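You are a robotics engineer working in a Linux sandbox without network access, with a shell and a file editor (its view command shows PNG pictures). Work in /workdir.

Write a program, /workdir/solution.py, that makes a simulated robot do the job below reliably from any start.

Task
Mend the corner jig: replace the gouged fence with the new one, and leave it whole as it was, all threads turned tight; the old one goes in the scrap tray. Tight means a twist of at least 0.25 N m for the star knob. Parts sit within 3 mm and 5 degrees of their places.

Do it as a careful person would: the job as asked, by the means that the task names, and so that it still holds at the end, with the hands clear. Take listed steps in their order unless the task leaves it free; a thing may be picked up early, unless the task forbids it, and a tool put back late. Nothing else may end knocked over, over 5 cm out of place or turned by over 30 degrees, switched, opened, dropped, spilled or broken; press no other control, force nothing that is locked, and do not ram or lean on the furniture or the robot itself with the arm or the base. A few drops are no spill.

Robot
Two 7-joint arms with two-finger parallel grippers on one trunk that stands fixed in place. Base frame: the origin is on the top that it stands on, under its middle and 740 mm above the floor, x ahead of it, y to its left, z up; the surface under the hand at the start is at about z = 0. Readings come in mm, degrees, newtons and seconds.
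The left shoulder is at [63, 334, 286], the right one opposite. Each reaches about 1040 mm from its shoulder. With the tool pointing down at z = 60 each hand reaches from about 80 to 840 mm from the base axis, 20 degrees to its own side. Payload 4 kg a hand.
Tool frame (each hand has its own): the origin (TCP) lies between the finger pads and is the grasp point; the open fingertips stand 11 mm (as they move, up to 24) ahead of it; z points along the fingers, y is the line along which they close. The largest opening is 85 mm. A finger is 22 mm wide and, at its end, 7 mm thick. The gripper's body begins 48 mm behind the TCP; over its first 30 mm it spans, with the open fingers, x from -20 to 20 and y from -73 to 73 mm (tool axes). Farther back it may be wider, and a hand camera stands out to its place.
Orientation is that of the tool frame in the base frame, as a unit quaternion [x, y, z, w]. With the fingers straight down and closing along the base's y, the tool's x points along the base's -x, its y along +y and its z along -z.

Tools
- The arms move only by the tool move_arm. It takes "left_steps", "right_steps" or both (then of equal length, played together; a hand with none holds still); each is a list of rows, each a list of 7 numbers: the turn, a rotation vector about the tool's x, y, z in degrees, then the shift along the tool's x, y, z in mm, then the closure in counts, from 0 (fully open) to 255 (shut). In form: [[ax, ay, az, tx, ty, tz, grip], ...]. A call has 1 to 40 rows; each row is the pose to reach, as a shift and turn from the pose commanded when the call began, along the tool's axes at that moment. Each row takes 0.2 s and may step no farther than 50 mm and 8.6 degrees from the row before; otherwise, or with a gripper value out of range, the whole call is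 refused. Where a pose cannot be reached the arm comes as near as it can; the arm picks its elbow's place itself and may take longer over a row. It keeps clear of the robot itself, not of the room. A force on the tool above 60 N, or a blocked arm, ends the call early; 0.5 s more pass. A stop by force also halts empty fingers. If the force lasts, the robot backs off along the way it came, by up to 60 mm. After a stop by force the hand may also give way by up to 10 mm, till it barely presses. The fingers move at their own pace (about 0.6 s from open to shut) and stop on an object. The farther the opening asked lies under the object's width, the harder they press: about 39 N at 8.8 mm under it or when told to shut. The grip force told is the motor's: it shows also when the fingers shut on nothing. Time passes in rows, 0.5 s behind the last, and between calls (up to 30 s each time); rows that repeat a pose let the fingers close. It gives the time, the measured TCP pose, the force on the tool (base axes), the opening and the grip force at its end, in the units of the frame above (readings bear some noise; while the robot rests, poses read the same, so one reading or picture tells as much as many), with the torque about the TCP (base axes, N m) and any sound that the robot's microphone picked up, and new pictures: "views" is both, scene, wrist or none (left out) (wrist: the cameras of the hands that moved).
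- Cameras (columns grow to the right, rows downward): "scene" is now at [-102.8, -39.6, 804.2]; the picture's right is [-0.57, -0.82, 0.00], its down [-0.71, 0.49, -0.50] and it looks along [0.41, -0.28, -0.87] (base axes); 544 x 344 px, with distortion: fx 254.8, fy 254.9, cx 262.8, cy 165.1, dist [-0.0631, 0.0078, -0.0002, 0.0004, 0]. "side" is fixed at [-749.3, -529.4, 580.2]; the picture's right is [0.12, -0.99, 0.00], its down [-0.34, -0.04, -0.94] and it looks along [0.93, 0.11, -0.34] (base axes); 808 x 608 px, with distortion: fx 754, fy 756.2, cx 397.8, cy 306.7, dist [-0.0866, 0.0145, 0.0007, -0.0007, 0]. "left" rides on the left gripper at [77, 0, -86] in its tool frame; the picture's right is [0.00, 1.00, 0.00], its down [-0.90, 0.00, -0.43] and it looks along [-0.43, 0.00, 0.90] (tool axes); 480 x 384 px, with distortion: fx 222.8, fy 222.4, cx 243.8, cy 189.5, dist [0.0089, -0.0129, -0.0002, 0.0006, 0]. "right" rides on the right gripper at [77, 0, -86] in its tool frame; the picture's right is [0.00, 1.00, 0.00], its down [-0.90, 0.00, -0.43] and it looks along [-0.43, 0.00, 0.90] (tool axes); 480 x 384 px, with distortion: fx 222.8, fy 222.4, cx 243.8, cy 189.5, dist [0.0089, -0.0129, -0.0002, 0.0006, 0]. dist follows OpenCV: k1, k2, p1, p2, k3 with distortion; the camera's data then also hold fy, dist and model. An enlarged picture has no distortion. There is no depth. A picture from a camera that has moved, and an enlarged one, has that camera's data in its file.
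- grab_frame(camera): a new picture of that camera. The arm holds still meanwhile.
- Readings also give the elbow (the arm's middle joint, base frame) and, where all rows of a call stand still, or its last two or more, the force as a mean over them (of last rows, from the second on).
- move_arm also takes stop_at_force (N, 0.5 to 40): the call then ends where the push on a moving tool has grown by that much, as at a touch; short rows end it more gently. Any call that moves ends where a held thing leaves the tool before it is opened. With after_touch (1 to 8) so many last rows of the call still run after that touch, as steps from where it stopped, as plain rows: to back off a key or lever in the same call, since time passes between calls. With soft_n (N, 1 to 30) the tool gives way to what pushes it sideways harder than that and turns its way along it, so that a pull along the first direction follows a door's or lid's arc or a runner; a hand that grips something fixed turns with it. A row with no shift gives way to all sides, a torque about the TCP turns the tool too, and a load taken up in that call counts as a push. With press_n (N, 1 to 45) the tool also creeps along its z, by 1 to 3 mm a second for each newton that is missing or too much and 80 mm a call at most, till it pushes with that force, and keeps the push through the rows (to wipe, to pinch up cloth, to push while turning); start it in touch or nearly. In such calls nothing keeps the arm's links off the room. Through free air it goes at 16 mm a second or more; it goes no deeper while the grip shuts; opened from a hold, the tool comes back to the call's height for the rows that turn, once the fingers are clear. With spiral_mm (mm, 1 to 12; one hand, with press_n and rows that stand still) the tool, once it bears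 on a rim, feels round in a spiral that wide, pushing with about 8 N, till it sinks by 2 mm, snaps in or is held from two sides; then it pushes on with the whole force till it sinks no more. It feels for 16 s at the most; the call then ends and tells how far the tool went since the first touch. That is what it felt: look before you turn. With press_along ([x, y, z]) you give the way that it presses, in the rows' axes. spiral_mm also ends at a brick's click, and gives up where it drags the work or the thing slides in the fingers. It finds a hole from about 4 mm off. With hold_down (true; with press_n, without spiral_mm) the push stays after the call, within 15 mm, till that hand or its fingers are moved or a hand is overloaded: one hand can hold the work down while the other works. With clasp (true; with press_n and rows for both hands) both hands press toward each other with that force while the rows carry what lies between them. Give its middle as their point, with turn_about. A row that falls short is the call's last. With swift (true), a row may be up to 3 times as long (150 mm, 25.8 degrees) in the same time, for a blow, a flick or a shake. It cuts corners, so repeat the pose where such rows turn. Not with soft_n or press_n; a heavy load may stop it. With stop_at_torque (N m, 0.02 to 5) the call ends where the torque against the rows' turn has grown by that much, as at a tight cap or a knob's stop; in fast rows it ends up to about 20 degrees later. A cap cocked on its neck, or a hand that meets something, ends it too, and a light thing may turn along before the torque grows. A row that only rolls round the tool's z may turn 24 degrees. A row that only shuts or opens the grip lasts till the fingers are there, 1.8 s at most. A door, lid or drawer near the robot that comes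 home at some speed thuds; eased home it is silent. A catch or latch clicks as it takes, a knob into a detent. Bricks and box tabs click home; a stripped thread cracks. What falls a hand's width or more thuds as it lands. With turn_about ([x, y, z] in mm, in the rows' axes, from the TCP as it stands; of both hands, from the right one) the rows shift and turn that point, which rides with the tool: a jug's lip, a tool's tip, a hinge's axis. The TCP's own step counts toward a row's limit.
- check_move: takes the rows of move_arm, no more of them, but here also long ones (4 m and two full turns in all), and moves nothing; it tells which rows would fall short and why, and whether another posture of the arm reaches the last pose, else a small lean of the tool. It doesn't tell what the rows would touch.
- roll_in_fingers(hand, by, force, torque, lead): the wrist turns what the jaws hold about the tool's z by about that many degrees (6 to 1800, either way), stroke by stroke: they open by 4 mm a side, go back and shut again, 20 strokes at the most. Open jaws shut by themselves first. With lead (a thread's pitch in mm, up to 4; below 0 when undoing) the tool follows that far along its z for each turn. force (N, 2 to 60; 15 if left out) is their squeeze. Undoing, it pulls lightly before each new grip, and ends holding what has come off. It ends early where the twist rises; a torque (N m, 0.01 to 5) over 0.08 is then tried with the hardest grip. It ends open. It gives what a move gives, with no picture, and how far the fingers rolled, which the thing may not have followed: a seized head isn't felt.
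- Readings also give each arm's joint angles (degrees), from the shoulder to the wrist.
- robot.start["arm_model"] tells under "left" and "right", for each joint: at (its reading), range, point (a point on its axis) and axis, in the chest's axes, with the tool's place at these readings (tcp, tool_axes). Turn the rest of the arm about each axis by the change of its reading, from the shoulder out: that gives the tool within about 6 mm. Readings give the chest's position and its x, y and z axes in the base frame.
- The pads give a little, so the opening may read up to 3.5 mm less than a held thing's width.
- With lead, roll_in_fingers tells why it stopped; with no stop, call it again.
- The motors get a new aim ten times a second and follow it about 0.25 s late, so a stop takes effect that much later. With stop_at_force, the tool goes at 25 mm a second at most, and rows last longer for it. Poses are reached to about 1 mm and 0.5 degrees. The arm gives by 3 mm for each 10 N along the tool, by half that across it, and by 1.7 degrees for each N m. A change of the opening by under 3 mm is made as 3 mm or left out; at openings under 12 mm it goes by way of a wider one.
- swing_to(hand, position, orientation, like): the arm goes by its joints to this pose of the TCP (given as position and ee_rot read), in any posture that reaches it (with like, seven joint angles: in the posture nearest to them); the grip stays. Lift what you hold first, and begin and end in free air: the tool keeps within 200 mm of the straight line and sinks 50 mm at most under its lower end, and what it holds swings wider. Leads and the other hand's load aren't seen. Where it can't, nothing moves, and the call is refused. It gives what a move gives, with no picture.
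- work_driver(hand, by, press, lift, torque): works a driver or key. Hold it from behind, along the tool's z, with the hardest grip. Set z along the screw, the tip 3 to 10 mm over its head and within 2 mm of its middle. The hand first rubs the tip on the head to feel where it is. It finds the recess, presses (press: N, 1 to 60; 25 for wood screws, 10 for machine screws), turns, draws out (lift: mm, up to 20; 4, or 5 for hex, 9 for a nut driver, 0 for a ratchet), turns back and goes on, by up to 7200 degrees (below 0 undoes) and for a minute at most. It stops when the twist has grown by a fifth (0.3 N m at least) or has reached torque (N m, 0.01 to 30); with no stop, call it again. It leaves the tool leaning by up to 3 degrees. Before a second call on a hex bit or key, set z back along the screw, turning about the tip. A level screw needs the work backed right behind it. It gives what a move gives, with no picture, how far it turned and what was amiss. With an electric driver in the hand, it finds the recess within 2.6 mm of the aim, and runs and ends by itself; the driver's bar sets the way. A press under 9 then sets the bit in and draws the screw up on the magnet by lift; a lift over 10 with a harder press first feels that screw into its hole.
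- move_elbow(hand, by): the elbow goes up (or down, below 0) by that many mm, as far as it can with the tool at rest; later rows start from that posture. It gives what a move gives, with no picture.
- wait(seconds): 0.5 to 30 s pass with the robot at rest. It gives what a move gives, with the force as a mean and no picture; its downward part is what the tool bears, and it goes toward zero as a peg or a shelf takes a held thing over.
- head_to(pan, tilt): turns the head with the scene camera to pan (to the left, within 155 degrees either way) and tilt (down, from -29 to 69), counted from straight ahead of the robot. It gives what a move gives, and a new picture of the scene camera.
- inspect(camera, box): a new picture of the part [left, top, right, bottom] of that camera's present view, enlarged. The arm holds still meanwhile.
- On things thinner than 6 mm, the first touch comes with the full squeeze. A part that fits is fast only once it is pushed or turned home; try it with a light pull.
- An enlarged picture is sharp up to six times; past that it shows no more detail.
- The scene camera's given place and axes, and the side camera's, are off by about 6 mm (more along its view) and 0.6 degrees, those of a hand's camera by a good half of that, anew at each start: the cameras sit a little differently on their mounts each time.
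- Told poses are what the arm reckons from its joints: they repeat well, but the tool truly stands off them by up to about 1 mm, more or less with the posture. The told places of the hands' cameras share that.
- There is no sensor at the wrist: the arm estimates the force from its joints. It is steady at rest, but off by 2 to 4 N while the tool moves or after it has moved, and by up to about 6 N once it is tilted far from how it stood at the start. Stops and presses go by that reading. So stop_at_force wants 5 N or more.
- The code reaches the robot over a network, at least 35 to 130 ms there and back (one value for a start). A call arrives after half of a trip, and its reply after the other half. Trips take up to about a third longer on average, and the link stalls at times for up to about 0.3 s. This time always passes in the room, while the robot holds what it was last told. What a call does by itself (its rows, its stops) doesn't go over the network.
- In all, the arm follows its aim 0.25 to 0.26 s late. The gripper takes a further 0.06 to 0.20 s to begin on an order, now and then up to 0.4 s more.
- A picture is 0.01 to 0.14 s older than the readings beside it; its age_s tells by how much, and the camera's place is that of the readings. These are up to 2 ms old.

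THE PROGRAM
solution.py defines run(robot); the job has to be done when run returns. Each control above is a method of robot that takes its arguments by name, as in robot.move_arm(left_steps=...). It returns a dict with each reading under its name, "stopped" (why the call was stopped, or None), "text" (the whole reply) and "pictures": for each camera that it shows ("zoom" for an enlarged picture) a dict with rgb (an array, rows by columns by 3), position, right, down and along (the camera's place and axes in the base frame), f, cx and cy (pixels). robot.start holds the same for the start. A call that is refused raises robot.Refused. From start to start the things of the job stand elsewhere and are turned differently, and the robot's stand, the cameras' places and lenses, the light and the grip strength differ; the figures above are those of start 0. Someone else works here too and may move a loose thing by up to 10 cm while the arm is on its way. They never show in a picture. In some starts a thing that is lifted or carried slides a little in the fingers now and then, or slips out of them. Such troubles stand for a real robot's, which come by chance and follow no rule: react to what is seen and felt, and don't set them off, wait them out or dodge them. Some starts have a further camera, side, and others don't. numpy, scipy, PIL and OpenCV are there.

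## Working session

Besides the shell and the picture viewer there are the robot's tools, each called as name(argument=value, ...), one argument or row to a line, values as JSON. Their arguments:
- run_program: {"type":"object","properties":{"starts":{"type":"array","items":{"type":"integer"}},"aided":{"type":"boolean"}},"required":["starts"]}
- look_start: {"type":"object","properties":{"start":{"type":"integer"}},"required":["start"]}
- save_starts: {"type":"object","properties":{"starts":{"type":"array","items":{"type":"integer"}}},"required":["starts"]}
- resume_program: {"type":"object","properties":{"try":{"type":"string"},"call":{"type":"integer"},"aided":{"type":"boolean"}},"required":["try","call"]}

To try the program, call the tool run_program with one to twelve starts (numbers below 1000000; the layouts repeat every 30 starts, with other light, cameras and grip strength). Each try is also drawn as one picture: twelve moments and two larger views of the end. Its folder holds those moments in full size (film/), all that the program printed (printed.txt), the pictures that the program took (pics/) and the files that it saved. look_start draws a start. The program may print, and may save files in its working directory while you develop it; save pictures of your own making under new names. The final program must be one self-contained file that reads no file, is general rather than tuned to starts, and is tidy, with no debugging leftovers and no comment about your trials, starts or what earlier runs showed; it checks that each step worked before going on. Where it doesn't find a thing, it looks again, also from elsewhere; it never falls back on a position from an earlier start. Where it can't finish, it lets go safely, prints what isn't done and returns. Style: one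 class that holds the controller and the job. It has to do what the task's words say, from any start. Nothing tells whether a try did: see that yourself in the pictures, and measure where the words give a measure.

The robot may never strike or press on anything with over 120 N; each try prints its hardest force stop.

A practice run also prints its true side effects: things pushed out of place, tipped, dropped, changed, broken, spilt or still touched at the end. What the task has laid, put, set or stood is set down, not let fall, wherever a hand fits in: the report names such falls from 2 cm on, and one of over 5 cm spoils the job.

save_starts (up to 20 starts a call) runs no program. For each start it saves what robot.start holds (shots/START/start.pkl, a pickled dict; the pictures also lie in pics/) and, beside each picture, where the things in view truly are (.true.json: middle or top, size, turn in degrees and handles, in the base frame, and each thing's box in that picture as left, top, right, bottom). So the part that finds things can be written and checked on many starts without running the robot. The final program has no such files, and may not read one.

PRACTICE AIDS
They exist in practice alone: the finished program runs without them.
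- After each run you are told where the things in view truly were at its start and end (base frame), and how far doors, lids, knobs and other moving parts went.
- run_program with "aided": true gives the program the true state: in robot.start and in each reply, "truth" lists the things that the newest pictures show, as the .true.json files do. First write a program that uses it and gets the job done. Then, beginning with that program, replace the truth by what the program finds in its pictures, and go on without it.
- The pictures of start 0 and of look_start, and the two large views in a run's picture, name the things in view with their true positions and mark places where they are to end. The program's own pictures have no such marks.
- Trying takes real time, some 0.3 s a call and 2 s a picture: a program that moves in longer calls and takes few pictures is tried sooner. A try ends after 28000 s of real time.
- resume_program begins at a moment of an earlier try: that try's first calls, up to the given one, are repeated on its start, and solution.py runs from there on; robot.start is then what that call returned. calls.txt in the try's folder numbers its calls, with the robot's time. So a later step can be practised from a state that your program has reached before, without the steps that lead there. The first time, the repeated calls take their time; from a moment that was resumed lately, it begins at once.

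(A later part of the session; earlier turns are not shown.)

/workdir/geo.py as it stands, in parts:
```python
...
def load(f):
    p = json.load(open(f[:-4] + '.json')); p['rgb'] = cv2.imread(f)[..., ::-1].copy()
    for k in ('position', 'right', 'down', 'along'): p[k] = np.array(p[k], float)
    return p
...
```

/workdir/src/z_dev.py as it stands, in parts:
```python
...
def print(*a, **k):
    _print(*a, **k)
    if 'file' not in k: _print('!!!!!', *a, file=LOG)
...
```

```bash
cd /workdir && sed -n 790,1262p solution.py
```

```text
        part = PARTS[name]
        guesses = [self.guess(name, views, z) for z in (0, 4, PLATE_TOP, BAR['seat'], KNOB['seat'], STUD_TOP)]
        guesses = [frame @ pose(yaw=turn) for score, frame in guesses if score > 0.2 for turn in part['turns']]
        level, loose = (max((self.fit_outline(views, part, frame, spread, 16) for frame in guesses),
                            key=lambda fit: fit[1], default=(None, 0)) for spread in (LEVEL, LOOSE))
        frame, share = level if level[1] > loose[1] - 0.12 else loose
        if share > part['sure']:
            self.at[name] = frame
        return share > part['sure']

    def lose(self, name, how):
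        self.lost = name
        raise InterruptedError(f'the {name} {how}')

    def find_again(self, name):
        """Look for a thing that has been moved or has fallen, first near its last place, then all over."""
        if not self.held:
            self.rise(max(0, 115 - self.tool()[2, 3]))
            self.set_opening(FULL_OPEN)
        for x, y in (self.middle(name)[:2], self.at['plate'][:2, 3], *LOOKOUTS):
            inward = np.degrees(np.arctan2(SHOULDER[1] - y, SHOULDER[0] - x))
            views = []
            for turn in (-50, 50, 0):
                with suppress(InterruptedError):
                    views.append(self.look_at((x, y), 190 if turn else 260, inward + turn, aside=70))
                if len(views) > 1 and self.spot_fallen(name, views):
                    self.lost = None
                    return
        raise RuntimeError(f'the {name} is not to be seen')

    # ---------------------------------------------------------------- picking and placing

    @staticmethod
    def grips(part):
        """Tool poses in the part's axes, from the usual one to the most awkward."""
        u, v, z = part['grip']
        (_, inner_v, end_u, _), (outer_u, end_v, inner_u, _) = part['boxes']
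        places = [(abs(a - u), a, v, 0) for a in np.arange(u, end_u - 20, 15)]
        places += [(10 + inner_v - b, (outer_u + inner_u) / 2, b, 90) for b in np.arange(inner_v - 22, end_v + 15, -15)]
        grips = [(0, hand_pose(u, v, z, 180))]
        for cost, a, b, axis in places:
            for lean in (0, 12, -12, 24, -24, 30, -30, 36, -36, 45, -45):
                for heading in (axis, axis + 180):
                    tips = pose(a, b, z - 24 + 11 * abs(np.sin(np.radians(lean))))
                    grips.append((20 + cost + 1.5 * abs(lean), tips @ hand_pose(0, 0, 0, heading, lean) @ pose(z=-24)))
        return [grip for _, grip in sorted(grips, key=lambda grip: grip[0])]

    def can_grip(self, tool, part, solids, margin=3, shut=False):
        hand = np.concatenate(hand_blocks(0 if shut else part['width'] + FINGER_ROOM, 18))
        return all(self.in_reach(raised(tool, lift), 236 if part is KNOB else 252)
                   and self.clearance(apply(raised(tool, lift), hand), solids) > margin + lift / 10
                   for lift in (0, 60))

    def knob_grips(self, frame, twist):
        """Tool poses on an upright knob's flats, in its axes; first those that roll the wrist about so far."""
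        grips = [hand_pose(*KNOB['grip'], heading) for heading in range(0, 360, 60)]
        return sorted(grips, key=lambda grip: abs(twist_of(frame @ grip) - twist))

    def choose_grip(self, name, twist):
        """The handiest grip that has room for the fingers. A loose part that has none is drawn into the open."""
        part, walls = PARTS[name], [solid(apply(self.at['tray'], wall)) for wall in blocks(TRAY_WALLS)]
        solids = self.obstacles(leave_out=[name, 'tray']) + walls + [BENCH]
        grips = self.knob_grips(self.at[name], twist) if part is KNOB else self.grips(part)
        if self.blocked:
            self.chance.shuffle(grips)
        for margin in (3, 1.5, 0, -3):
            if margin == 0 and part is not KNOB and not len(self.stud_gaps(part, self.at[name])):
                self.draw_out(name, [self.at[name] @ grip for grip in grips], solids)
            for grip in grips:
                if self.can_grip(self.at[name] @ grip, part, solids, margin):
                    return grip
        raise RuntimeError(f'the fingers cannot get at the {name}')

    def draw_out(self, name, tools, solids):
        """Slide a flat part under the shut fingertips to where one of these grips is free, if there is such a way."""
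        part = PARTS[name]
        top = apply(self.at[name], rim_points(part)[0])
        room = min(self.clearance(top, solids), 0) - 1
        shifts = (shift for shift in sorted(lattice((-54, -54, 0), (54, 54, 0), 18), key=norm)
                  if all(self.clearance(top + shift * share, solids) > room for share in np.linspace(0, 1, 15))
                  and any(self.can_grip(pose(*shift * 0.7) @ tool, part, solids) for tool in tools[::5]))
        for shift in shifts:
            for touch in (raised(tool, part['height']) for tool in tools):
                if all(self.can_grip(end, part, solids, shut=True) for end in (touch, pose(*shift) @ touch)):
                    self.travel(raised(touch, 40))
                    self.set_opening(0)
                    if self.straight(raised(touch, -10), stop_at_force=6):
                        down, along = np.array([(0, 0, -1), shift]) @ self.tool()[:3, :3]
                        self.send([pose(*along * share) for share in np.linspace(0.1, 1, 10)],
                                  press_n=7, press_along=down.round(4).tolist())
                    self.lose(name, 'had to be drawn into the open')

    def reach_for(self, name, twist=0):
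        """Look at a thing from close by and put the open fingers round it. Gives the grip."""
        part = PARTS[name]
        self.set_opening(FULL_OPEN)
        above = raised(self.at[name] @ self.choose_grip(name, twist), 60)
        if part is KNOB:
            view = self.look_at(self.at[name][:3, 3], above[2, 3], yaw_of(above))
        else:
            self.travel(above)
            view = self.capture()
        if len(self.stud_gaps(part, self.at[name])):
            self.track_plate(view)
        if not self.confirm(name, [view]):
            self.lose(name, 'was not where it had been')
        grip = self.choose_grip(name, twist)
        goal, seen = self.at[name] @ grip, self.at[name]
        self.opening = part['width'] + FINGER_ROOM
        self.travel(raised(goal, 30))
        self.set_opening(self.opening)
        if not self.confirm(name, [self.capture()]) or norm(self.at[name][:2, 3] - seen[:2, 3]) > 4:
            self.lose(name, 'has been moved')
        self.at[name] = seen
        self.blocked = bool(self.straight(goal, stop_at_force=10))
        if self.blocked:
            self.lose(name, 'could not be reached, the fingers met something')
        self.settle(goal, [(0, 0, 20)], 0.35 if part is KNOB else 0.6)
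        return grip

    def close_on(self, name):
        self.set_opening(0)
        if not -4 < self.width() - PARTS[name]['width'] < 7:
            self.set_opening(PARTS[name]['width'] + FINGER_ROOM)
            self.lose(name, 'was missed by the fingers')

    def hold(self, name, grip):
        self.held, self.laid = name, None
        self.grasp = self.in_hand = inv(grip)

    def pick(self, name):
        """Take a thing and lift it free. From the studs it is drawn off level, however it hung on them."""
        if self.held == name:
            return
        grip = self.reach_for(name)
        self.close_on(name)
        self.hold(name, grip)
        part, start = PARTS[name], self.tool()
        underside = apply(self.at[name], np.concatenate(blocks(part)) * (1, 1, 0))[:, 2]
        lifts = [raised(start, max(CARRY_HEIGHT - underside.min(), 15))]
        gaps = self.stud_gaps(part, levelled(self.at[name], 0))
        if len(gaps):
            lifts = [pose(*gaps.mean(0)) @ levelled(self.at[name], z) @ grip
                     for z in (underside.max() + 3, max(underside.max() + 10, OVER_STUDS))]
        for lift in lifts:
            if self.straight(lift, stop_at_force=14):
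                self.straight(start, stop_at_force=14)
                self.let_go()
                self.set_opening(part['width'] + FINGER_ROOM)
                self.lose(name, 'caught on something')

    def check_grip(self, view):
        """Measure how the held part sits in the fingers: it can slide and swivel between the pads."""
        tool, part = self.tool_in(view), PARTS[self.held]
        frame, share = self.fit_outline([view], part, tool @ self.grasp, BETWEEN_PADS, 15, self.grasp[:3, :3].T)
        if share > 0.5:
            self.in_hand = inv(tool) @ frame
        return share > 0.5

    def release(self, z):
        name = self.laid = self.let_go()
        self.at[name] = levelled(self.at[name], z)
        self.set_opening(max(self.width(), PARTS[name]['width']) + 14)
        self.rise(max(35, 72 - self.tool()[2, 3]))

    def carry_to(self, place):
        """Bring what is held over a place, no higher than need be, and look at it there."""
        self.travel(raised(place @ inv(self.in_hand), CARRY_HEIGHT - place[2, 3]))
        view = self.capture()
        self.check_grip(view)
        return view

    def lower_onto(self, place):
        """Lower what is held until it bears on what is there, and let go."""
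        goal = place @ inv(self.in_hand)
        self.straight(raised(goal, self.tool()[2, 3] - goal[2, 3]))
        touched = self.straight(raised(goal, -6), stop_at_force=7)
        if not touched or self.tool()[2, 3] > goal[2, 3] + 11:
            self.rise(CARRY_HEIGHT - (self.tool() @ self.in_hand)[2, 3])
            self.bench &= self.outside(PARTS[self.held]['boxes'], place, self.map_xy) > -6
            raise InterruptedError(f'the {self.held} did not come to rest where it should')
        self.release(place[2, 3])

    def set_down(self, place):
        self.carry_to(place)
        self.lower_onto(place)

    def free_place(self, name):
        """The nearest bare place on the bench where the held part can lie and be taken by its usual grip."""
        part, solids = PARTS[name], self.obstacles()
        body = np.concatenate(blocks(part, 12))
        room = ndimage.distance_transform_edt(self.bench) * 3
        for other in {'new fence', 'far knob', 'near knob'} - {name}:
            beside = self.outside(PARTS[other]['boxes'], self.at[other], self.map_xy) < 45
            room[beside] = np.minimum(room[beside], 4.5)
        start = self.tool() @ self.in_hand
        places = []
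        for yaw in range(0, 360, 10):
            footprint = (self.stencil(part['boxes'], yaw) < 0).astype(np.uint8)
            margin = cv2.erode(room, footprint, borderValue=0)[::2, ::2]
            xy = self.map_xy[::2, ::2][margin > 4]
            costs = (norm(xy - start[:2, 3], axis=1) + abs(wrap(yaw - yaw_of(start))) * 0.6
                     + 12 * np.maximum(20 - margin[margin > 4], 0))
            places += [(cost, x, y, yaw) for cost, (x, y) in zip(costs, xy)]
        for _, x, y, yaw in sorted(places):
            place = pose(x, y, 0, yaw)
            tools = [place @ inv(self.in_hand), place @ hand_pose(*part['grip'], 180)]
            if (all(self.in_reach(tool, 262, 140) and self.can_grip(tool, part, solids, 6) for tool in tools)
                    and self.clearance(apply(place, body), solids) > 10):
                return place
        raise RuntimeError(f'there is no room on the bench for the {name}')

    def parking_place(self):
        """A free spot for the held knob: on the bench, where no part is carried over it, or else on the plate."""
        solids = self.obstacles(leave_out=['plate'])
        for u, v, z in KNOB_PARKING:
            place = self.at['plate'] @ pose(u, v, z)
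            supported = z == PLATE_TOP or self.bench[norm(self.map_xy - place[:2, 3], axis=2) < 28].all()
            if supported and self.clearance(place[None, :3, 3], solids) > 24:
                for grip in self.knob_grips(place, twist_of(self.tool())):
                    if self.can_grip(place @ grip, KNOB, solids):
                        return place @ grip @ self.in_hand
        raise RuntimeError(f'there is no room for the {self.held}')

    def put_aside(self, name):
        self.pick(name)
        self.set_down(self.parking_place() if PARTS[name] is KNOB else self.free_place(name))

    # ---------------------------------------------------------------- the steps of the job

    def comes_free(self, pull):
        """Try the gripped knob with a light pull; if it holds on its thread, ease off again."""
        rest = self.tool()[2, 3]
        self.send([pose(z=-pull)] * 3)
        if self.tool()[2, 3] - rest > 1.9:
            return True
        self.send([pose(z=3)])
        return False

    def turn_back(self, twist, z):
        """Open, and roll the hand to the knob's flats that lie nearest this twist, at the knob's present height."""
        self.set_opening(KNOB['width'] + FINGER_ROOM)
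        lift = z - self.tool()[2, 3]
        self.turn_hand(60 * round((twist - twist_of(self.tool())) / 60), lift if abs(lift) > 1.2 else 0)

    def unscrew(self, name):
        """Undo a knob stroke by stroke, and lift it off its stud."""
        grip = self.reach_for(name)
        bottom = self.tool()[2, 3]
        for turned in range(0, 2 * THREAD, STROKE):
            self.turn_back(0, bottom + min(turned, THREAD) / 360)
            self.close_on(name)
            self.turn_hand(STROKE)
            if self.comes_free(3.3):
                self.hold(name, grip)
                self.wound[name] = 0
                if not self.rise(OVER_STUDS - STUD_TOP, stop_at_force=8):
                    return
                self.let_go()
                self.wound[name] = STROKE
        raise RuntimeError(f'the {name} does not come off')

    def remove_knob(self, name):
        if self.wound[name]:
            self.unscrew(name)
        self.put_aside(name)

    def in_tray(self, name):
        corners = apply(self.at[name], np.concatenate(blocks(PARTS[name])))
        return self.outside(TRAY['boxes'], self.at['tray'], corners[:, :2]).max() < 0 and corners[:, 2].max() < 30

    def scrap(self, name):
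        """Lay a fence in the tray, and see that it lies there."""
        def place():
            places = [self.at['tray'] @ pose(yaw=turn) @ pose(7.5, -10, 4) for turn in (0, 180)]
            return min(places, key=lambda place: abs(twist_of(place @ inv(self.in_hand))))

        if self.held:
            self.find_again('tray')
        if self.laid != name or not self.in_tray(name):
            self.pick(name)
            view = self.carry_to(place())
            if not self.confirm('tray', [self.covered(view, self.tool(), self.load_blocks())], LEVEL / 10):
                raise InterruptedError('the tray was not where it had been')
            self.lower_onto(place())
        view = self.look_at(self.at['tray'][:3, 3], 160, yaw_of(self.tool()), aside=40)
        if not self.confirm('tray', [view]):
            self.lose('tray', 'was not where it had been')
        if not self.confirm(name, [view]) or not self.in_tray(name):
            self.lose(name, 'does not lie in the tray')

    def press_down(self, force, lowest):
        """Let what is held sink, with no move sideways, until it is that low or sinks no more."""
        for _ in range(8):
            before = self.tool()[2, 3]
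            down = self.tool()[:3, :3].T @ (0, 0, -1)
            self.send([np.eye(4)] * 15, press_n=force, press_along=down.round(4).tolist())
            if before - self.tool()[2, 3] < 0.8 or (self.tool() @ self.in_hand)[2, 3] < lowest:
                break
        return (self.tool() @ self.in_hand)[2, 3]

    def held_as_usual(self):
        slip = self.in_hand @ hand_pose(*PARTS[self.held]['grip'], 180)
        return norm(turn_of(slip)) < 8 and norm(slip[:3, 3]) < 10

    def line_up(self, name):
        """Bring the held part's holes just over the studs, judged in pictures that show it and the plate."""
        hover = STUD_TOP + 4 - PARTS[name]['seat']
        self.travel(levelled(self.seat(name), OVER_STUDS) @ inv(self.in_hand))
        for count in range(6):
            view = self.capture()
            if not self.check_grip(view) or not self.held_as_usual():
                self.put_aside(name)
                self.lose(name, 'had shifted in the fingers')
            if not self.track_plate(view):
                self.put_aside(name)
                self.find_plate()
                raise InterruptedError('the plate was not where it had been')
            error = view['eye'] @ inv(view['told'] @ self.mount_fix)
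            goal = inv(error) @ raised(self.seat(name), hover) @ inv(self.in_hand)
            holes = apply(self.in_hand, [(u, v, 0) for u, v in STUDS])
            miss = apply(view['told'] @ inv(self.camera_mount), holes) - apply(goal, holes)
            if norm(miss[:, :2], axis=1).max() < 0.6 + 0.1 * count and abs(miss[:, 2]).max() < 2.5:
                break
            self.straight(goal, stop_at_force=10)
            self.settle(goal, holes, 0.4)

    def mount(self, name):
        """Put the fence or the bar over the studs."""
        if self.laid == name and self.lies_in_place(name):
            return
        self.pick(name)
        if not self.held_as_usual():
            self.put_aside(name)
            raise InterruptedError(f'the {name} had to be laid down for a better grip')
        self.line_up(name)
        above, seat = self.tool(), PARTS[name]['seat']
        if self.press_down(8, seat + 0.3) > seat + 8:
            if not self.straight(raised(above, OVER_STUDS - STUD_TOP), stop_at_force=14):
                raise InterruptedError(f'the {name} did not go over the studs')
        self.release(seat)
        self.at[name] = self.seat(name)
        view = self.capture()
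        self.track_plate(view)
        if not self.confirm(name, [view], LOOSE) or not self.lies_in_place(name):
            self.lose(name, 'does not lie in its place')
        self.at[name] = self.seat(name)

    def lies_in_place(self, name):
        corners = np.concatenate(blocks(PARTS[name]))
        return norm(apply(self.at[name], corners) - apply(self.seat(name), corners), axis=1).max() < 4

    def start_thread(self, name):
        """Set a knob on its stud, give it a first turn under a light push, and try it with a pull."""
        if not self.held:
            self.find_plate()
        self.pick(name)
        stud = levelled(self.seat(name), STUD_TOP + 8)
        solids = self.obstacles()
        tools = sorted((stud @ hand_pose(*KNOB['grip'], heading) for heading in range(0, 360, 10)),
                       key=lambda tool: abs(twist_of(tool) - 135))
        start = next((tool for tool in tools if self.can_grip(tool, KNOB, solids)), tools[0])
        self.travel(raised(start, OVER_STUDS - stud[2, 3]))
        if self.straight(start, stop_at_force=7):
            start[2, 3] = self.tool()[2, 3] + 4
        self.settle(start, [(0, 0, 37)], 0.3)
        self.press_down(6, 0)
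        self.turn_hand(-180, press_n=6)
        if self.comes_free(5.2):
            self.rise(OVER_STUDS - STUD_TOP)
            self.put_aside(name)
            raise InterruptedError(f'the {name} did not take to its thread')
        self.let_go()
        self.wound[name] = 180
        self.at[name] = self.seat(name)

    def knob_height(self, name):
        """The height at which to grip a knob, going by how far it is wound on; the pitch is 1 mm."""
        return KNOB['seat'] + KNOB['grip'][2] + (THREAD - self.wound[name]) / 360

    def turn_tight(self, name):
        """Take a fresh grip, free of twist, and turn on slowly. Tells whether the knob bore the full twist."""
        self.set_opening(KNOB['width'] + FINGER_ROOM)
        self.close_on(name)
        return 'torque' in (self.send([pose(yaw=by) for by in range(2, 31, 2)], stop_at_torque=TIGHT) or '')

    def tighten(self, name):
        """Run a knob down its thread stroke by stroke, then turn it tight."""
        if self.wound[name]:
            self.at[name][2, 3] = self.knob_height(name) - KNOB['grip'][2]
            self.reach_for(name, twist=115)
        else:
            self.start_thread(name)
        tight = False
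        while not tight and self.wound[name] < THREAD + 720:
            self.turn_back(115, self.knob_height(name))
            self.close_on(name)
            heading = yaw_of(self.tool())
            if self.turn_hand(-STROKE, stop_at_torque=0.4):
                tight = self.turn_tight(name)
            self.wound[name] += max(wrap(heading - yaw_of(self.tool())), 30)
        self.set_opening(KNOB['width'] + FINGER_ROOM)
        self.rise(30)
        if not tight or self.wound[name] < THREAD - 400:
            self.unscrew(name)
            raise InterruptedError(f'the {name} did not run down its thread and get tight')

    def inspect(self):
        """Look the finished jig over: the bar lies level on the fence, and both knobs are down on it."""
        self.set_opening(FULL_OPEN)
        plate = self.at['plate']
        views = [self.look_at(apply(plate, (u, 20, 0)), 190, yaw_of(plate) + heading, aside=70)
                 for u, heading in ((-30, 200), (0, 110))]
        for view in views:
            self.track_plate(view)
        for name in ('far knob', 'near knob', 'clamp bar'):
            self.at[name] = self.seat(name)
            if not self.confirm(name, views, LOOSE) or norm(self.at[name][:3, 3] - self.seat(name)[:3, 3]) > 3.5:
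                raise RuntimeError(f'the {name} is not seen in its place')
            views = [self.covered(view, self.seat(name), blocks(PARTS[name])) for view in views]

    def persist(self, step, *names):
        """Do a step; where something got in its way, take it up again from how things are now."""
        for _ in range(12):
            try:
                if self.lost:
                    self.find_again(self.lost)
                return step(*names)
            except InterruptedError as trouble:
                print(f'{trouble}; trying again')
        raise RuntimeError('too many tries went wrong')

    def withdraw(self):
        """Set down whatever is still held, and take the hand up and out of the way."""
        with suppress(InterruptedError, RuntimeError, self.robot.Refused):
            if self.held:
                self.put_aside(self.held)
        with suppress(InterruptedError, self.robot.Refused):
            if self.held:
                self.rise(-self.tool()[2, 3], stop_at_force=7)
        self.held = None
        self.set_opening(min(self.width() + 14, FULL_OPEN))
        self.rise(max(0, 200 - self.tool()[2, 3]), stop_at_force=20)

    def plan(self):
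        return [('clear the way', self.stow_left_arm),
                ('find the things', self.survey),
                ('measure the jig', self.calibrate),
                ('take off the far knob', self.remove_knob, 'far knob'),
                ('take off the near knob', self.remove_knob, 'near knob'),
                ('take off the clamp bar', self.put_aside, 'clamp bar'),
                ('scrap the gouged fence', self.scrap, 'old fence'),
                ('fit the new fence', self.mount, 'new fence'),
                ('put back the clamp bar', self.mount, 'clamp bar'),
                ('tighten the near knob', self.tighten, 'near knob'),
                ('tighten the far knob', self.tighten, 'far knob'),
                ('check the work', self.inspect)]

    def run(self):
        steps = self.plan()
        try:
            while steps:
                self.persist(*steps[0][1:])
                steps.pop(0)
            print('The jig is mended and the gouged fence is in the scrap tray.')
        except (RuntimeError, self.robot.Refused) as trouble:
            print(f'Stopped: {trouble}. Not done: {", ".join(step[0] for step in steps)}.')
        finally:
            self.withdraw()


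def run(robot):
    JigMender(robot).run()
```

run_program(
  starts=[100,101,102,103,104,105,106,107,108,109,110,111],
)

```text
start 100: the program ran to its end; ended at 890 s after 520 calls; force stops 0; side effects: none; picture: runs/031_start100/film.png
truly, at the start (base frame, mm): new fence middle [186.0, -195.0, 9.0], turned -85.0 degrees; clamp bar middle [356.0, -367.0, 40.0], turned -45.0 degrees; star knob middle [434.0, -379.0, 59.0], turned -45.0 degrees; star knob middle [278.0, -347.0, 59.0], turned -45.0 degrees; gouged fence middle [358.0, -381.0, 26.0], turned -45.0 degrees; scrap tray top [573.0, -572.0, 4.0], turned -45.0 degrees; jig plate middle [361.0, -388.0, 26.0], turned -45.0 degrees; jig leaflet middle [614.0, -271.0, 133.0], turned -41.0 degrees; scrap tray middle [573.0, -572.0, 18.0], turned -45.0 degrees
truly, at the end (base frame, mm): new fence middle [358.0, -381.0, 26.0], turned -44.0 degrees; clamp bar middle [356.0, -367.0, 40.0], turned -44.0 degrees; star knob middle [434.0, -378.0, 59.0], turned 62.0 degrees; star knob middle [277.0, -348.0, 59.0], turned -60.0 degrees; gouged fence middle [570.0, -578.0, 13.0], turned -45.0 degrees; scrap tray top [573.0, -572.0, 4.0], turned -45.0 degrees; jig plate middle [361.0, -388.0, 26.0], turned -44.0 degrees; jig leaflet middle [614.0, -271.0, 133.0], turned -41.0 degrees; scrap tray middle [573.0, -572.0, 18.0], turned -45.0 degrees
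the new fence had to be laid down for a better grip; trying again
The jig is mended and the gouged fence is in the scrap tray.

start 101: the program ran to its end; ended at 918 s after 543 calls; force stops 0; side effects: none; picture: runs/031_start101/film.png
truly, at the start (base frame, mm): new fence middle [226.0, -198.0, 9.0], turned 153.0 degrees; clamp bar middle [356.0, -367.0, 40.0], turned -45.0 degrees; star knob middle [434.0, -379.0, 59.0], turned -45.0 degrees; star knob middle [278.0, -347.0, 59.0], turned -45.0 degrees; gouged fence middle [358.0, -381.0, 26.0], turned -45.0 degrees; scrap tray top [573.0, -572.0, 4.0], turned -45.0 degrees; scrap tray middle [573.0, -572.0, 18.0], turned -45.0 degrees; jig leaflet middle [595.0, -174.0, 133.0], turned -52.0 degrees; jig plate middle [361.0, -388.0, 26.0], turned -45.0 degrees
truly, at the end (base frame, mm): new fence middle [359.0, -381.0, 26.0], turned -44.0 degrees; clamp bar middle [356.0, -366.0, 40.0], turned -45.0 degrees; star knob middle [435.0, -378.0, 59.0], turned 56.0 degrees; star knob middle [278.0, -348.0, 59.0], turned 68.0 degrees; gouged fence middle [572.0, -578.0, 13.0], turned -45.0 degrees; scrap tray top [573.0, -572.0, 4.0], turned -45.0 degrees; jig plate middle [362.0, -388.0, 26.0], turned -45.0 degrees; jig leaflet middle [595.0, -174.0, 133.0], turned -52.0 degrees; scrap tray middle [573.0, -572.0, 18.0], turned -45.0 degrees
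the new fence had to be laid down for a better grip; trying again
The jig is mended and the gouged fence is in the scrap tray.

start 102: the program ran to its end; ended at 898 s after 542 calls; force stops 0; side effects: none; picture: runs/031_start102/film.png
truly, at the start (base frame, mm): new fence middle [152.0, -140.0, 9.0], turned 136.0 degrees; clamp bar middle [356.0, -367.0, 40.0], turned -45.0 degrees; star knob middle [434.0, -379.0, 59.0], turned -45.0 degrees; star knob middle [278.0, -347.0, 59.0], turned -45.0 degrees; gouged fence middle [358.0, -381.0, 26.0], turned -45.0 degrees; scrap tray top [573.0, -572.0, 4.0], turned -45.0 degrees; scrap tray middle [573.0, -572.0, 18.0], turned -45.0 degrees; jig plate middle [361.0, -388.0, 26.0], turned -45.0 degrees; jig leaflet middle [633.0, -277.0, 133.0], turned -55.0 degrees
truly, at the end (base frame, mm): new fence middle [357.0, -380.0, 26.0], turned -44.0 degrees; clamp bar middle [354.0, -365.0, 40.0], turned -44.0 degrees; star knob middle [433.0, -376.0, 59.0], turned 54.0 degrees; star knob middle [276.0, -347.0, 59.0], turned 61.0 degrees; gouged fence middle [567.0, -574.0, 13.0], turned -45.0 degrees; scrap tray top [573.0, -572.0, 4.0], turned -45.0 degrees; jig plate middle [360.0, -387.0, 26.0], turned -44.0 degrees; jig leaflet middle [633.0, -277.0, 133.0], turned -55.0 degrees; scrap tray middle [573.0, -572.0, 18.0], turned -45.0 degrees
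the new fence had to be laid down for a better grip; trying again
The jig is mended and the gouged fence is in the scrap tray.

start 103: the program ran to its end; ended at 849 s after 516 calls; force stops 0; side effects: none; picture: runs/031_start103/film.png
truly, at the start (base frame, mm): new fence middle [189.0, -164.0, 9.0], turned 180.0 degrees; clamp bar middle [427.0, -437.0, 40.0], turned -45.0 degrees; star knob middle [505.0, -450.0, 59.0], turned -45.0 degrees; star knob middle [349.0, -418.0, 59.0], turned -45.0 degrees; gouged fence middle [428.0, -452.0, 26.0], turned -45.0 degrees; scrap tray top [644.0, -643.0, 4.0], turned -45.0 degrees; jig plate middle [432.0, -459.0, 26.0], turned -45.0 degrees; jig leaflet middle [642.0, -329.0, 133.0], turned -44.0 degrees; scrap tray middle [644.0, -643.0, 18.0], turned -45.0 degrees
truly, at the end (base frame, mm): new fence middle [429.0, -451.0, 26.0], turned -44.0 degrees; clamp bar middle [428.0, -437.0, 40.0], turned -45.0 degrees; star knob middle [506.0, -448.0, 59.0], turned 106.0 degrees; star knob middle [349.0, -418.0, 59.0], turned 48.0 degrees; gouged fence middle [642.0, -650.0, 13.0], turned -45.0 degrees; scrap tray top [644.0, -643.0, 4.0], turned -45.0 degrees; jig plate middle [433.0, -458.0, 26.0], turned -44.0 degrees; jig leaflet middle [642.0, -329.0, 133.0], turned -44.0 degrees; scrap tray middle [644.0, -643.0, 18.0], turned -45.0 degrees
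the new fence had to be laid down for a better grip; trying again
The jig is mended and the gouged fence is in the scrap tray.

start 104: the program ran to its end; ended at 861 s after 520 calls; force stops 0; side effects: none; picture: runs/031_start104/film.png
truly, at the start (base frame, mm): new fence middle [209.0, -25.0, 9.0], turned 156.0 degrees; clamp bar middle [356.0, -367.0, 40.0], turned -45.0 degrees; star knob middle [434.0, -379.0, 59.0], turned -45.0 degrees; star knob middle [278.0, -347.0, 59.0], turned -45.0 degrees; gouged fence middle [358.0, -381.0, 26.0], turned -45.0 degrees; scrap tray top [573.0, -572.0, 4.0], turned -45.0 degrees; scrap tray middle [573.0, -572.0, 18.0], turned -45.0 degrees; jig plate middle [361.0, -388.0, 26.0], turned -45.0 degrees; jig leaflet middle [649.0, -248.0, 133.0], turned -53.0 degrees
truly, at the end (base frame, mm): new fence middle [358.0, -381.0, 26.0], turned -44.0 degrees; clamp bar middle [355.0, -367.0, 40.0], turned -44.0 degrees; star knob middle [434.0, -377.0, 59.0], turned 51.0 degrees; star knob middle [277.0, -349.0, 59.0], turned 56.0 degrees; gouged fence middle [569.0, -577.0, 13.0], turned -45.0 degrees; scrap tray top [573.0, -572.0, 4.0], turned -45.0 degrees; jig plate middle [361.0, -388.0, 26.0], turned -44.0 degrees; jig leaflet middle [649.0, -248.0, 133.0], turned -53.0 degrees; scrap tray middle [573.0, -572.0, 18.0], turned -45.0 degrees
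The jig is mended and the gouged fence is in the scrap tray.

start 105: the program ran to its end; ended at 934 s after 559 calls; force stops 0; side effects: none; picture: runs/031_start105/film.png
truly, at the start (base frame, mm): new fence middle [168.0, -146.0, 9.0], turned -133.0 degrees; clamp bar middle [356.0, -367.0, 40.0], turned -45.0 degrees; star knob middle [434.0, -379.0, 59.0], turned -45.0 degrees; star knob middle [278.0, -347.0, 59.0], turned -45.0 degrees; gouged fence middle [358.0, -381.0, 26.0], turned -45.0 degrees; scrap tray top [573.0, -572.0, 4.0], turned -45.0 degrees; scrap tray middle [573.0, -572.0, 18.0], turned -45.0 degrees; jig leaflet middle [548.0, -166.0, 133.0], turned -39.0 degrees; jig plate middle [361.0, -388.0, 26.0], turned -45.0 degrees
truly, at the end (base frame, mm): new fence middle [358.0, -381.0, 26.0], turned -45.0 degrees; clamp bar middle [357.0, -367.0, 40.0], turned -45.0 degrees; star knob middle [434.0, -379.0, 59.0], turned 64.0 degrees; star knob middle [278.0, -347.0, 59.0], turned 65.0 degrees; gouged fence middle [574.0, -579.0, 13.0], turned -45.0 degrees; scrap tray top [573.0, -572.0, 4.0], turned -45.0 degrees; jig plate middle [362.0, -388.0, 26.0], turned -45.0 degrees; jig leaflet middle [548.0, -166.0, 133.0], turned -39.0 degrees; scrap tray middle [573.0, -572.0, 18.0], turned -45.0 degrees
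the clamp bar slipped out of the fingers; trying again
the new fence had to be laid down for a better grip; trying again
The jig is mended and the gouged fence is in the scrap tray.

start 106: the program ran to its end; ended at 905 s after 531 calls; force stops 0; side effects: none; picture: runs/031_start106/film.png
truly, at the start (base frame, mm): new fence middle [199.0, -142.0, 9.0], turned 152.0 degrees; clamp bar middle [356.0, -367.0, 40.0], turned -45.0 degrees; star knob middle [434.0, -379.0, 59.0], turned -45.0 degrees; star knob middle [278.0, -347.0, 59.0], turned -45.0 degrees; gouged fence middle [358.0, -381.0, 26.0], turned -45.0 degrees; scrap tray top [573.0, -572.0, 4.0], turned -45.0 degrees; jig leaflet middle [561.0, -141.0, 133.0], turned -43.0 degrees; scrap tray middle [573.0, -572.0, 18.0], turned -45.0 degrees; jig plate middle [361.0, -388.0, 26.0], turned -45.0 degrees
truly, at the end (base frame, mm): new fence middle [358.0, -382.0, 26.0], turned -44.0 degrees; clamp bar middle [356.0, -368.0, 40.0], turned -44.0 degrees; star knob middle [434.0, -379.0, 59.0], turned 56.0 degrees; star knob middle [278.0, -349.0, 59.0], turned 63.0 degrees; gouged fence middle [571.0, -579.0, 13.0], turned -45.0 degrees; scrap tray top [573.0, -572.0, 4.0], turned -45.0 degrees; jig plate middle [362.0, -389.0, 26.0], turned -44.0 degrees; jig leaflet middle [561.0, -141.0, 133.0], turned -43.0 degrees; scrap tray middle [573.0, -572.0, 18.0], turned -45.0 degrees
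the new fence had to be laid down for a better grip; trying again
the new fence did not go over the studs; trying again
The jig is mended and the gouged fence is in the scrap tray.

start 107: the program ran to its end; ended at 881 s after 516 calls; force stops 0; side effects: none; picture: runs/031_start107/film.png
truly, at the start (base frame, mm): new fence middle [207.0, -58.0, 9.0], turned 15.0 degrees; clamp bar middle [356.0, -367.0, 40.0], turned -45.0 degrees; star knob middle [434.0, -379.0, 59.0], turned -45.0 degrees; star knob middle [278.0, -347.0, 59.0], turned -45.0 degrees; gouged fence middle [358.0, -381.0, 26.0], turned -45.0 degrees; scrap tray top [573.0, -572.0, 4.0], turned -45.0 degrees; jig leaflet middle [618.0, -227.0, 133.0], turned -36.0 degrees; scrap tray middle [573.0, -572.0, 18.0], turned -45.0 degrees; jig plate middle [361.0, -388.0, 26.0], turned -45.0 degrees
truly, at the end (base frame, mm): new fence middle [358.0, -382.0, 26.0], turned -45.0 degrees; clamp bar middle [356.0, -368.0, 40.0], turned -45.0 degrees; star knob middle [434.0, -380.0, 59.0], turned 46.0 degrees; star knob middle [278.0, -348.0, 59.0], turned -60.0 degrees; gouged fence middle [570.0, -579.0, 13.0], turned -45.0 degrees; scrap tray top [573.0, -572.0, 4.0], turned -45.0 degrees; jig plate middle [361.0, -389.0, 26.0], turned -45.0 degrees; jig leaflet middle [618.0, -227.0, 133.0], turned -36.0 degrees; scrap tray middle [573.0, -572.0, 18.0], turned -45.0 degrees
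The jig is mended and the gouged fence is in the scrap tray.

start 108: the program ran to its end; ended at 893 s after 543 calls; force stops 0; side effects: none; picture: runs/031_start108/film.png
truly, at the start (base frame, mm): new fence middle [175.0, -45.0, 9.0], turned -147.0 degrees; clamp bar middle [356.0, -367.0, 40.0], turned -45.0 degrees; star knob middle [434.0, -379.0, 59.0], turned -45.0 degrees; star knob middle [278.0, -347.0, 59.0], turned -45.0 degrees; gouged fence middle [358.0, -381.0, 26.0], turned -45.0 degrees; scrap tray top [573.0, -572.0, 4.0], turned -45.0 degrees; jig leaflet middle [591.0, -165.0, 133.0], turned -46.0 degrees; scrap tray middle [573.0, -572.0, 18.0], turned -45.0 degrees; jig plate middle [361.0, -388.0, 26.0], turned -45.0 degrees
truly, at the end (base frame, mm): new fence middle [359.0, -381.0, 26.0], turned -44.0 degrees; clamp bar middle [357.0, -366.0, 40.0], turned -44.0 degrees; star knob middle [435.0, -378.0, 59.0], turned 60.0 degrees; star knob middle [279.0, -348.0, 59.0], turned 56.0 degrees; gouged fence middle [570.0, -577.0, 13.0], turned -45.0 degrees; scrap tray top [573.0, -572.0, 4.0], turned -45.0 degrees; jig plate middle [362.0, -388.0, 26.0], turned -44.0 degrees; jig leaflet middle [591.0, -165.0, 133.0], turned -46.0 degrees; scrap tray middle [573.0, -572.0, 18.0], turned -45.0 degrees
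the new fence had to be laid down for a better grip; trying again
The jig is mended and the gouged fence is in the scrap tray.

start 109: the program ran to its end; ended at 936 s after 546 calls; force stops 0; side effects: none; picture: runs/031_start109/film.png
truly, at the start (base frame, mm): new fence middle [172.0, -196.0, 9.0], turned 173.0 degrees; clamp bar middle [427.0, -437.0, 40.0], turned -45.0 degrees; star knob middle [505.0, -450.0, 59.0], turned -45.0 degrees; star knob middle [349.0, -418.0, 59.0], turned -45.0 degrees; gouged fence middle [428.0, -452.0, 26.0], turned -45.0 degrees; scrap tray top [644.0, -643.0, 4.0], turned -45.0 degrees; jig plate middle [432.0, -459.0, 26.0], turned -45.0 degrees; jig leaflet middle [585.0, -208.0, 133.0], turned -61.0 degrees; scrap tray middle [644.0, -643.0, 18.0], turned -45.0 degrees
truly, at the end (base frame, mm): new fence middle [429.0, -451.0, 26.0], turned -44.0 degrees; clamp bar middle [427.0, -436.0, 40.0], turned -44.0 degrees; star knob middle [505.0, -448.0, 59.0], turned 170.0 degrees; star knob middle [348.0, -418.0, 59.0], turned 50.0 degrees; gouged fence middle [640.0, -647.0, 13.0], turned -45.0 degrees; scrap tray top [644.0, -643.0, 4.0], turned -45.0 degrees; jig plate middle [432.0, -458.0, 26.0], turned -44.0 degrees; jig leaflet middle [585.0, -208.0, 133.0], turned -61.0 degrees; scrap tray middle [644.0, -643.0, 18.0], turned -45.0 degrees
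the new fence had to be laid down for a better grip; trying again
the far knob was not where it had been; trying again
The jig is mended and the gouged fence is in the scrap tray.

start 110: the program ran to its end; ended at 942 s after 570 calls; force stops 0; side effects: none; picture: runs/031_start110/film.png
truly, at the start (base frame, mm): new fence middle [185.0, -132.0, 9.0], turned 64.0 degrees; clamp bar middle [356.0, -367.0, 40.0], turned -45.0 degrees; star knob middle [434.0, -379.0, 59.0], turned -45.0 degrees; star knob middle [278.0, -347.0, 59.0], turned -45.0 degrees; gouged fence middle [358.0, -381.0, 26.0], turned -45.0 degrees; scrap tray top [573.0, -572.0, 4.0], turned -45.0 degrees; jig leaflet middle [520.0, -114.0, 133.0], turned -44.0 degrees; jig plate middle [361.0, -388.0, 26.0], turned -45.0 degrees; scrap tray middle [573.0, -572.0, 18.0], turned -45.0 degrees
truly, at the end (base frame, mm): new fence middle [357.0, -382.0, 26.0], turned -45.0 degrees; clamp bar middle [355.0, -368.0, 40.0], turned -45.0 degrees; star knob middle [433.0, -379.0, 59.0], turned 58.0 degrees; star knob middle [277.0, -349.0, 59.0], turned 58.0 degrees; gouged fence middle [567.0, -575.0, 13.0], turned -45.0 degrees; scrap tray top [573.0, -572.0, 4.0], turned -45.0 degrees; jig plate middle [361.0, -389.0, 26.0], turned -45.0 degrees; jig leaflet middle [520.0, -114.0, 133.0], turned -44.0 degrees; scrap tray middle [573.0, -572.0, 18.0], turned -45.0 degrees
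the clamp bar slipped out of the fingers; trying again
the new fence had to be laid down for a better grip; trying again
the new fence slipped out of the fingers; trying again
The jig is mended and the gouged fence is in the scrap tray.

start 111: the program ran to its end; ended at 924 s after 540 calls; force stops 0; side effects: none; picture: runs/031_start111/film.png
truly, at the start (base frame, mm): new fence middle [150.0, -124.0, 9.0], turned -3.0 degrees; clamp bar middle [356.0, -367.0, 40.0], turned -45.0 degrees; star knob middle [434.0, -379.0, 59.0], turned -45.0 degrees; star knob middle [278.0, -347.0, 59.0], turned -45.0 degrees; gouged fence middle [358.0, -381.0, 26.0], turned -45.0 degrees; scrap tray top [573.0, -572.0, 4.0], turned -45.0 degrees; jig leaflet middle [556.0, -191.0, 133.0], turned -48.0 degrees; jig plate middle [361.0, -388.0, 26.0], turned -45.0 degrees; scrap tray middle [573.0, -572.0, 18.0], turned -45.0 degrees
truly, at the end (base frame, mm): new fence middle [357.0, -382.0, 26.0], turned -45.0 degrees; clamp bar middle [355.0, -367.0, 40.0], turned -45.0 degrees; star knob middle [433.0, -380.0, 59.0], turned 58.0 degrees; star knob middle [276.0, -349.0, 59.0], turned 68.0 degrees; gouged fence middle [570.0, -579.0, 13.0], turned -45.0 degrees; scrap tray top [573.0, -572.0, 4.0], turned -45.0 degrees; jig plate middle [360.0, -389.0, 26.0], turned -45.0 degrees; jig leaflet middle [556.0, -191.0, 133.0], turned -48.0 degrees; scrap tray middle [573.0, -572.0, 18.0], turned -45.0 degrees
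the far knob slipped out of the fingers; trying again
The jig is mended and the gouged fence is in the scrap tray.
```

View /workdir/runs/031_start111/film.png

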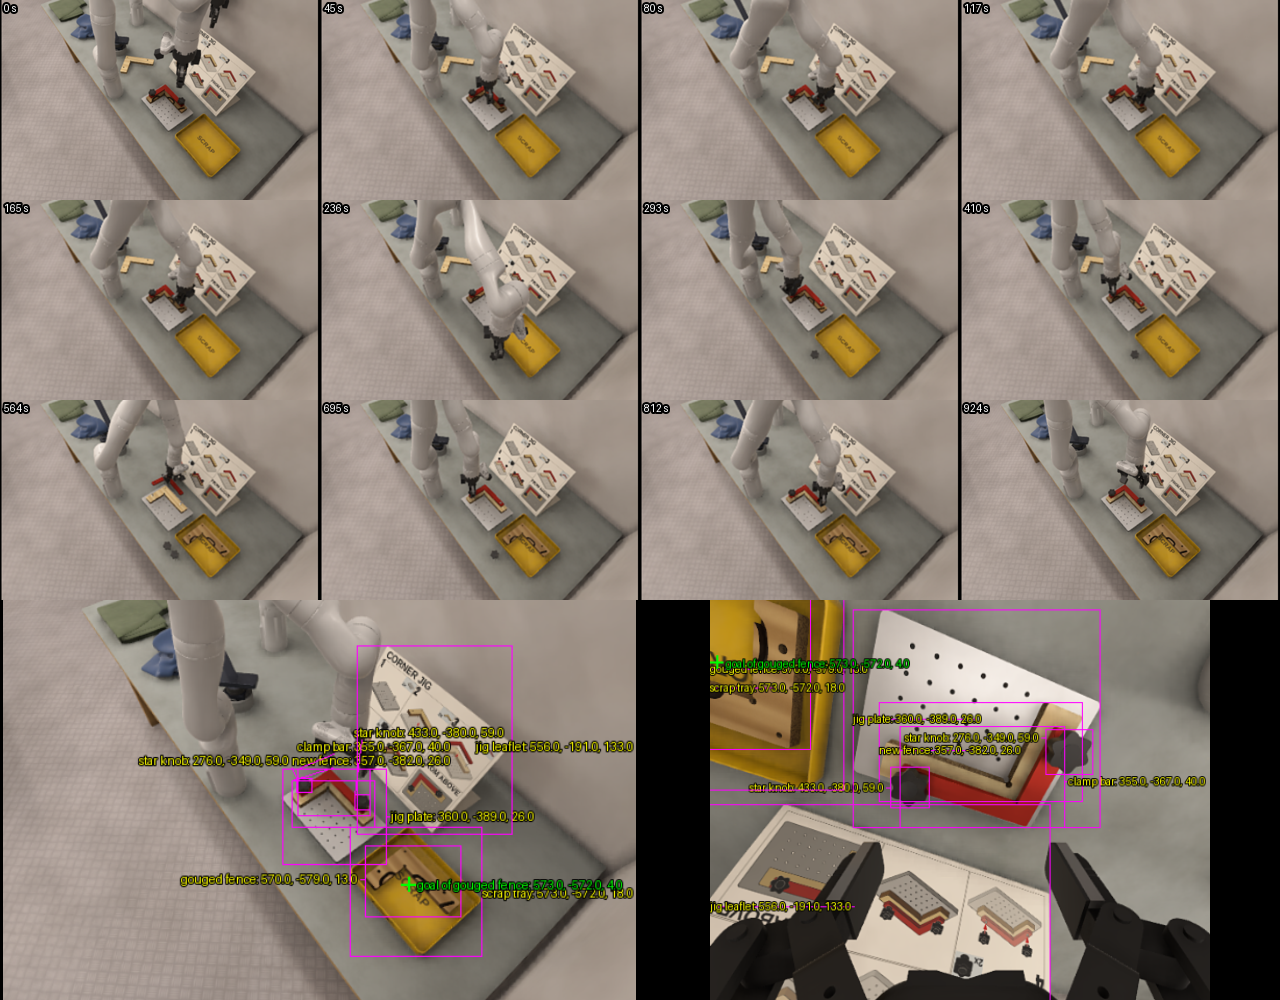

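```bash
cd /workdir && ls runs/031_start111 && head -c 1500 runs/031_start111/calls.txt; echo; grep -n -i "torque\|stopp\|left the\|thud\|crack" runs/031_start111/calls.txt | head -60; cat runs/031_start111/printed.txt
```

```text
calls.txt
film
film.png
pics
printed.txt
solution.py
1 5.6 s move_arm
2 6.4 s move_arm
3 8.8 s move_arm
4 8.9 s grab_frame
5 11.6 s move_arm
6 11.7 s grab_frame
7 14.1 s move_arm
8 14.2 s grab_frame
9 16.5 s move_arm
10 16.6 s grab_frame
11 24.9 s move_arm
12 25.0 s grab_frame
13 28.5 s move_arm
14 28.6 s grab_frame
15 31.9 s move_arm
16 32.0 s grab_frame
17 34.9 s move_arm
18 35.0 s grab_frame
19 39.5 s move_arm
20 39.6 s grab_frame
21 42.6 s move_arm
22 44.8 s move_arm
23 44.9 s grab_frame
24 47.2 s move_arm
25 48.0 s move_arm
26 48.1 s grab_frame
27 50.2 s move_arm
28 51.6 s move_arm
29 52.5 s move_arm
30 53.5 s move_arm
31 55.0 s move_arm
32 57.4 s move_arm
33 58.6 s move_arm
34 59.4 s move_arm
35 60.4 s move_arm
36 62.9 s move_arm
37 64.6 s move_arm
38 67.0 s move_arm
39 68.3 s move_arm
40 69.2 s move_arm
41 70.4 s move_arm
42 72.8 s move_arm
43 74.5 s move_arm
44 76.9 s move_arm
45 78.1 s move_arm
46 78.9 s move_arm
47 79.9 s move_arm
48 82.3 s move_arm
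49 84.0 s move_arm
50 86.4 s move_arm
51 87.6 s move_arm
52 88.4 s move_arm
53 89.9 s move_arm
54 92.3 s move_arm
55 94.0 s move_arm
56 96.4 s move_arm
57 97.6 s move_arm
58 98.4 s move_arm
59 100.0 s move_arm
60 102.5 s move_arm
61 104.2 s move_arm
62 106.6 s move_arm
63 107.8 s move_arm
64 108.6 s move_arm
65 110.1 s move_arm
66 112.5 s move_arm
67 114.2 s move_arm
68 116.6 s move_arm
69 117.8 s move_arm
70 118.7 s move_arm
71 119.9 s move_arm
72 122.3 s move_arm
73 124.1 s move_arm
74 126.5 s move_arm
75 127.7 s move_arm
76 128.5 s move_arm
77 129.5 s move_arm
78 131.9 
the far knob slipped out of the fingers; trying again
The jig is mended and the gouged fence is in the scrap tray.
```

```bash
cd /workdir && grep grab_frame runs/031_start111/calls.txt | tr '\n' ';'; echo; ls runs/031_start111/pics | grep -v json | tr '\n' ' '; cat mont.py
```

```text
4 8.9 s grab_frame;6 11.7 s grab_frame;8 14.2 s grab_frame;10 16.6 s grab_frame;12 25.0 s grab_frame;14 28.6 s grab_frame;16 32.0 s grab_frame;18 35.0 s grab_frame;20 39.6 s grab_frame;23 44.9 s grab_frame;26 48.1 s grab_frame;130 220.0 s grab_frame;132 224.0 s grab_frame;135 238.1 s grab_frame;138 240.9 s grab_frame;146 252.5 s grab_frame;154 265.5 s grab_frame;157 270.6 s grab_frame;259 439.5 s grab_frame;266 451.1 s grab_frame;269 454.4 s grab_frame;275 464.2 s grab_frame;282 473.3 s grab_frame;285 476.0 s grab_frame;291 487.7 s grab_frame;297 495.7 s grab_frame;301 505.3 s grab_frame;304 507.7 s grab_frame;310 519.3 s grab_frame;319 531.1 s grab_frame;330 545.5 s grab_frame;335 555.9 s grab_frame;338 559.9 s grab_frame;341 562.1 s grab_frame;347 571.9 s grab_frame;350 575.4 s grab_frame;354 582.1 s grab_frame;356 584.4 s grab_frame;359 588.3 s grab_frame;362 591.0 s grab_frame;443 748.0 s grab_frame;446 752.1 s grab_frame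;449 754.9 s grab_frame;536 917.2 s grab_frame;538 920.7 s grab_frame;
000_left.png 000_right.png 000_scene.png 000_side.png 005_right.png 008_right.png 010_right.png 012_right.png 015_right.png 017_right.png 020_right.png 022_right.png 025_right.png 029_right.png 032_right.png 159_right.png 161_right.png 165_right.png 168_right.png 177_right.png 186_right.png 189_right.png 300_right.png 307_right.png 310_right.png 317_right.png 324_right.png 327_right.png 334_right.png 340_right.png 344_right.png 348_right.png 354_right.png 363_right.png 375_right.png 380_right.png 383_right.png 386_right.png 393_right.png 396_right.png 400_right.png 402_right.png 405_right.png 408_right.png 494_right.png 497_right.png 500_right.png 591_right.png 593_right.png import sys,cv2,numpy as np
def montage(files,cols,scale=1.0,out='v/m.png',labels=None):
    ims=[cv2.imread(f) if isinstance(f,str) else f for f in files]
    h=max(i.shape[0] for i in ims); w=max(i.shape[1] for i in ims)
    h=int(h*scale);w=int(w*scale)
    rows=(len(ims)+cols-1)//cols
    M=np.zeros((rows*h,cols*w,3),np.uint8)
    for k,i in enumerate(ims):
        i=cv2.resize(i,None,fx=scale,fy=scale,interpolation=cv2.INTER_AREA if scale<1 else cv2.INTER_CUBIC)[:h,:w].copy()
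        lab=labels[k] if labels else (files[k] if isinstance(files[k],str) else str(k))
        cv2.putText(i,str(lab)[-40:],(3,14),0,0.45,(0,255,255),1)
        M[k//cols*h:k//cols*h+i.shape[0],k%cols*w:k%cols*w+i.shape[1]]=i
    cv2.imwrite(out,M)
if __name__=='__main__':
    montage(sys.argv[4:],int(sys.argv[2]),float(sys.argv[3]),sys.argv[1])
```

```bash
cd /workdir && P=runs/031_start111/pics; python3 mont.py v/m.png 3 1.0 $P/159_right.png $P/161_right.png $P/165_right.png $P/168_right.png $P/177_right.png $P/186_right.png; sed -n 120,150p runs/031_start111/calls.txt | tr '\n' ';'; for k in 159 161 165; do python3 -c "
import json;d=json.load(open('$P/${k}_right.json'));print({k:v for k,v in d.items() if k in('position','along')})"; done
```

```text
120 200.7 s move_arm;121 202.2 s move_arm;122 204.7 s move_arm;123 205.9 s move_arm;124 207.4 s move_arm;125 211.1 s move_arm;126 212.1 s move_arm;127 213.5 s move_arm;128 218.1 s move_arm;129 219.9 s move_arm;130 220.0 s grab_frame;131 223.9 s move_arm;132 224.0 s grab_frame;133 235.6 s move_arm;134 238.0 s move_arm;135 238.1 s grab_frame;136 240.0 s move_arm;137 240.8 s move_arm;138 240.9 s grab_frame;139 243.1 s move_arm;140 244.5 s move_arm;141 245.9 s move_arm;142 247.3 s move_arm;143 248.8 s move_arm;144 251.2 s move_arm;145 252.4 s move_arm;146 252.5 s grab_frame;147 253.4 s move_arm;148 256.2 s move_arm;149 257.4 s move_arm;150 258.4 s move_arm;{'position': [425.6, -715.9, 275.8], 'along': [0.0081, 0.4314, -0.9021]}
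{'position': [496.3, -635.8, 275.7], 'along': [-0.4302, -0.0673, -0.9002]}
{'position': [424.2, -653.5, 183.5], 'along': [-0.3033, 0.3012, -0.9041]}
```

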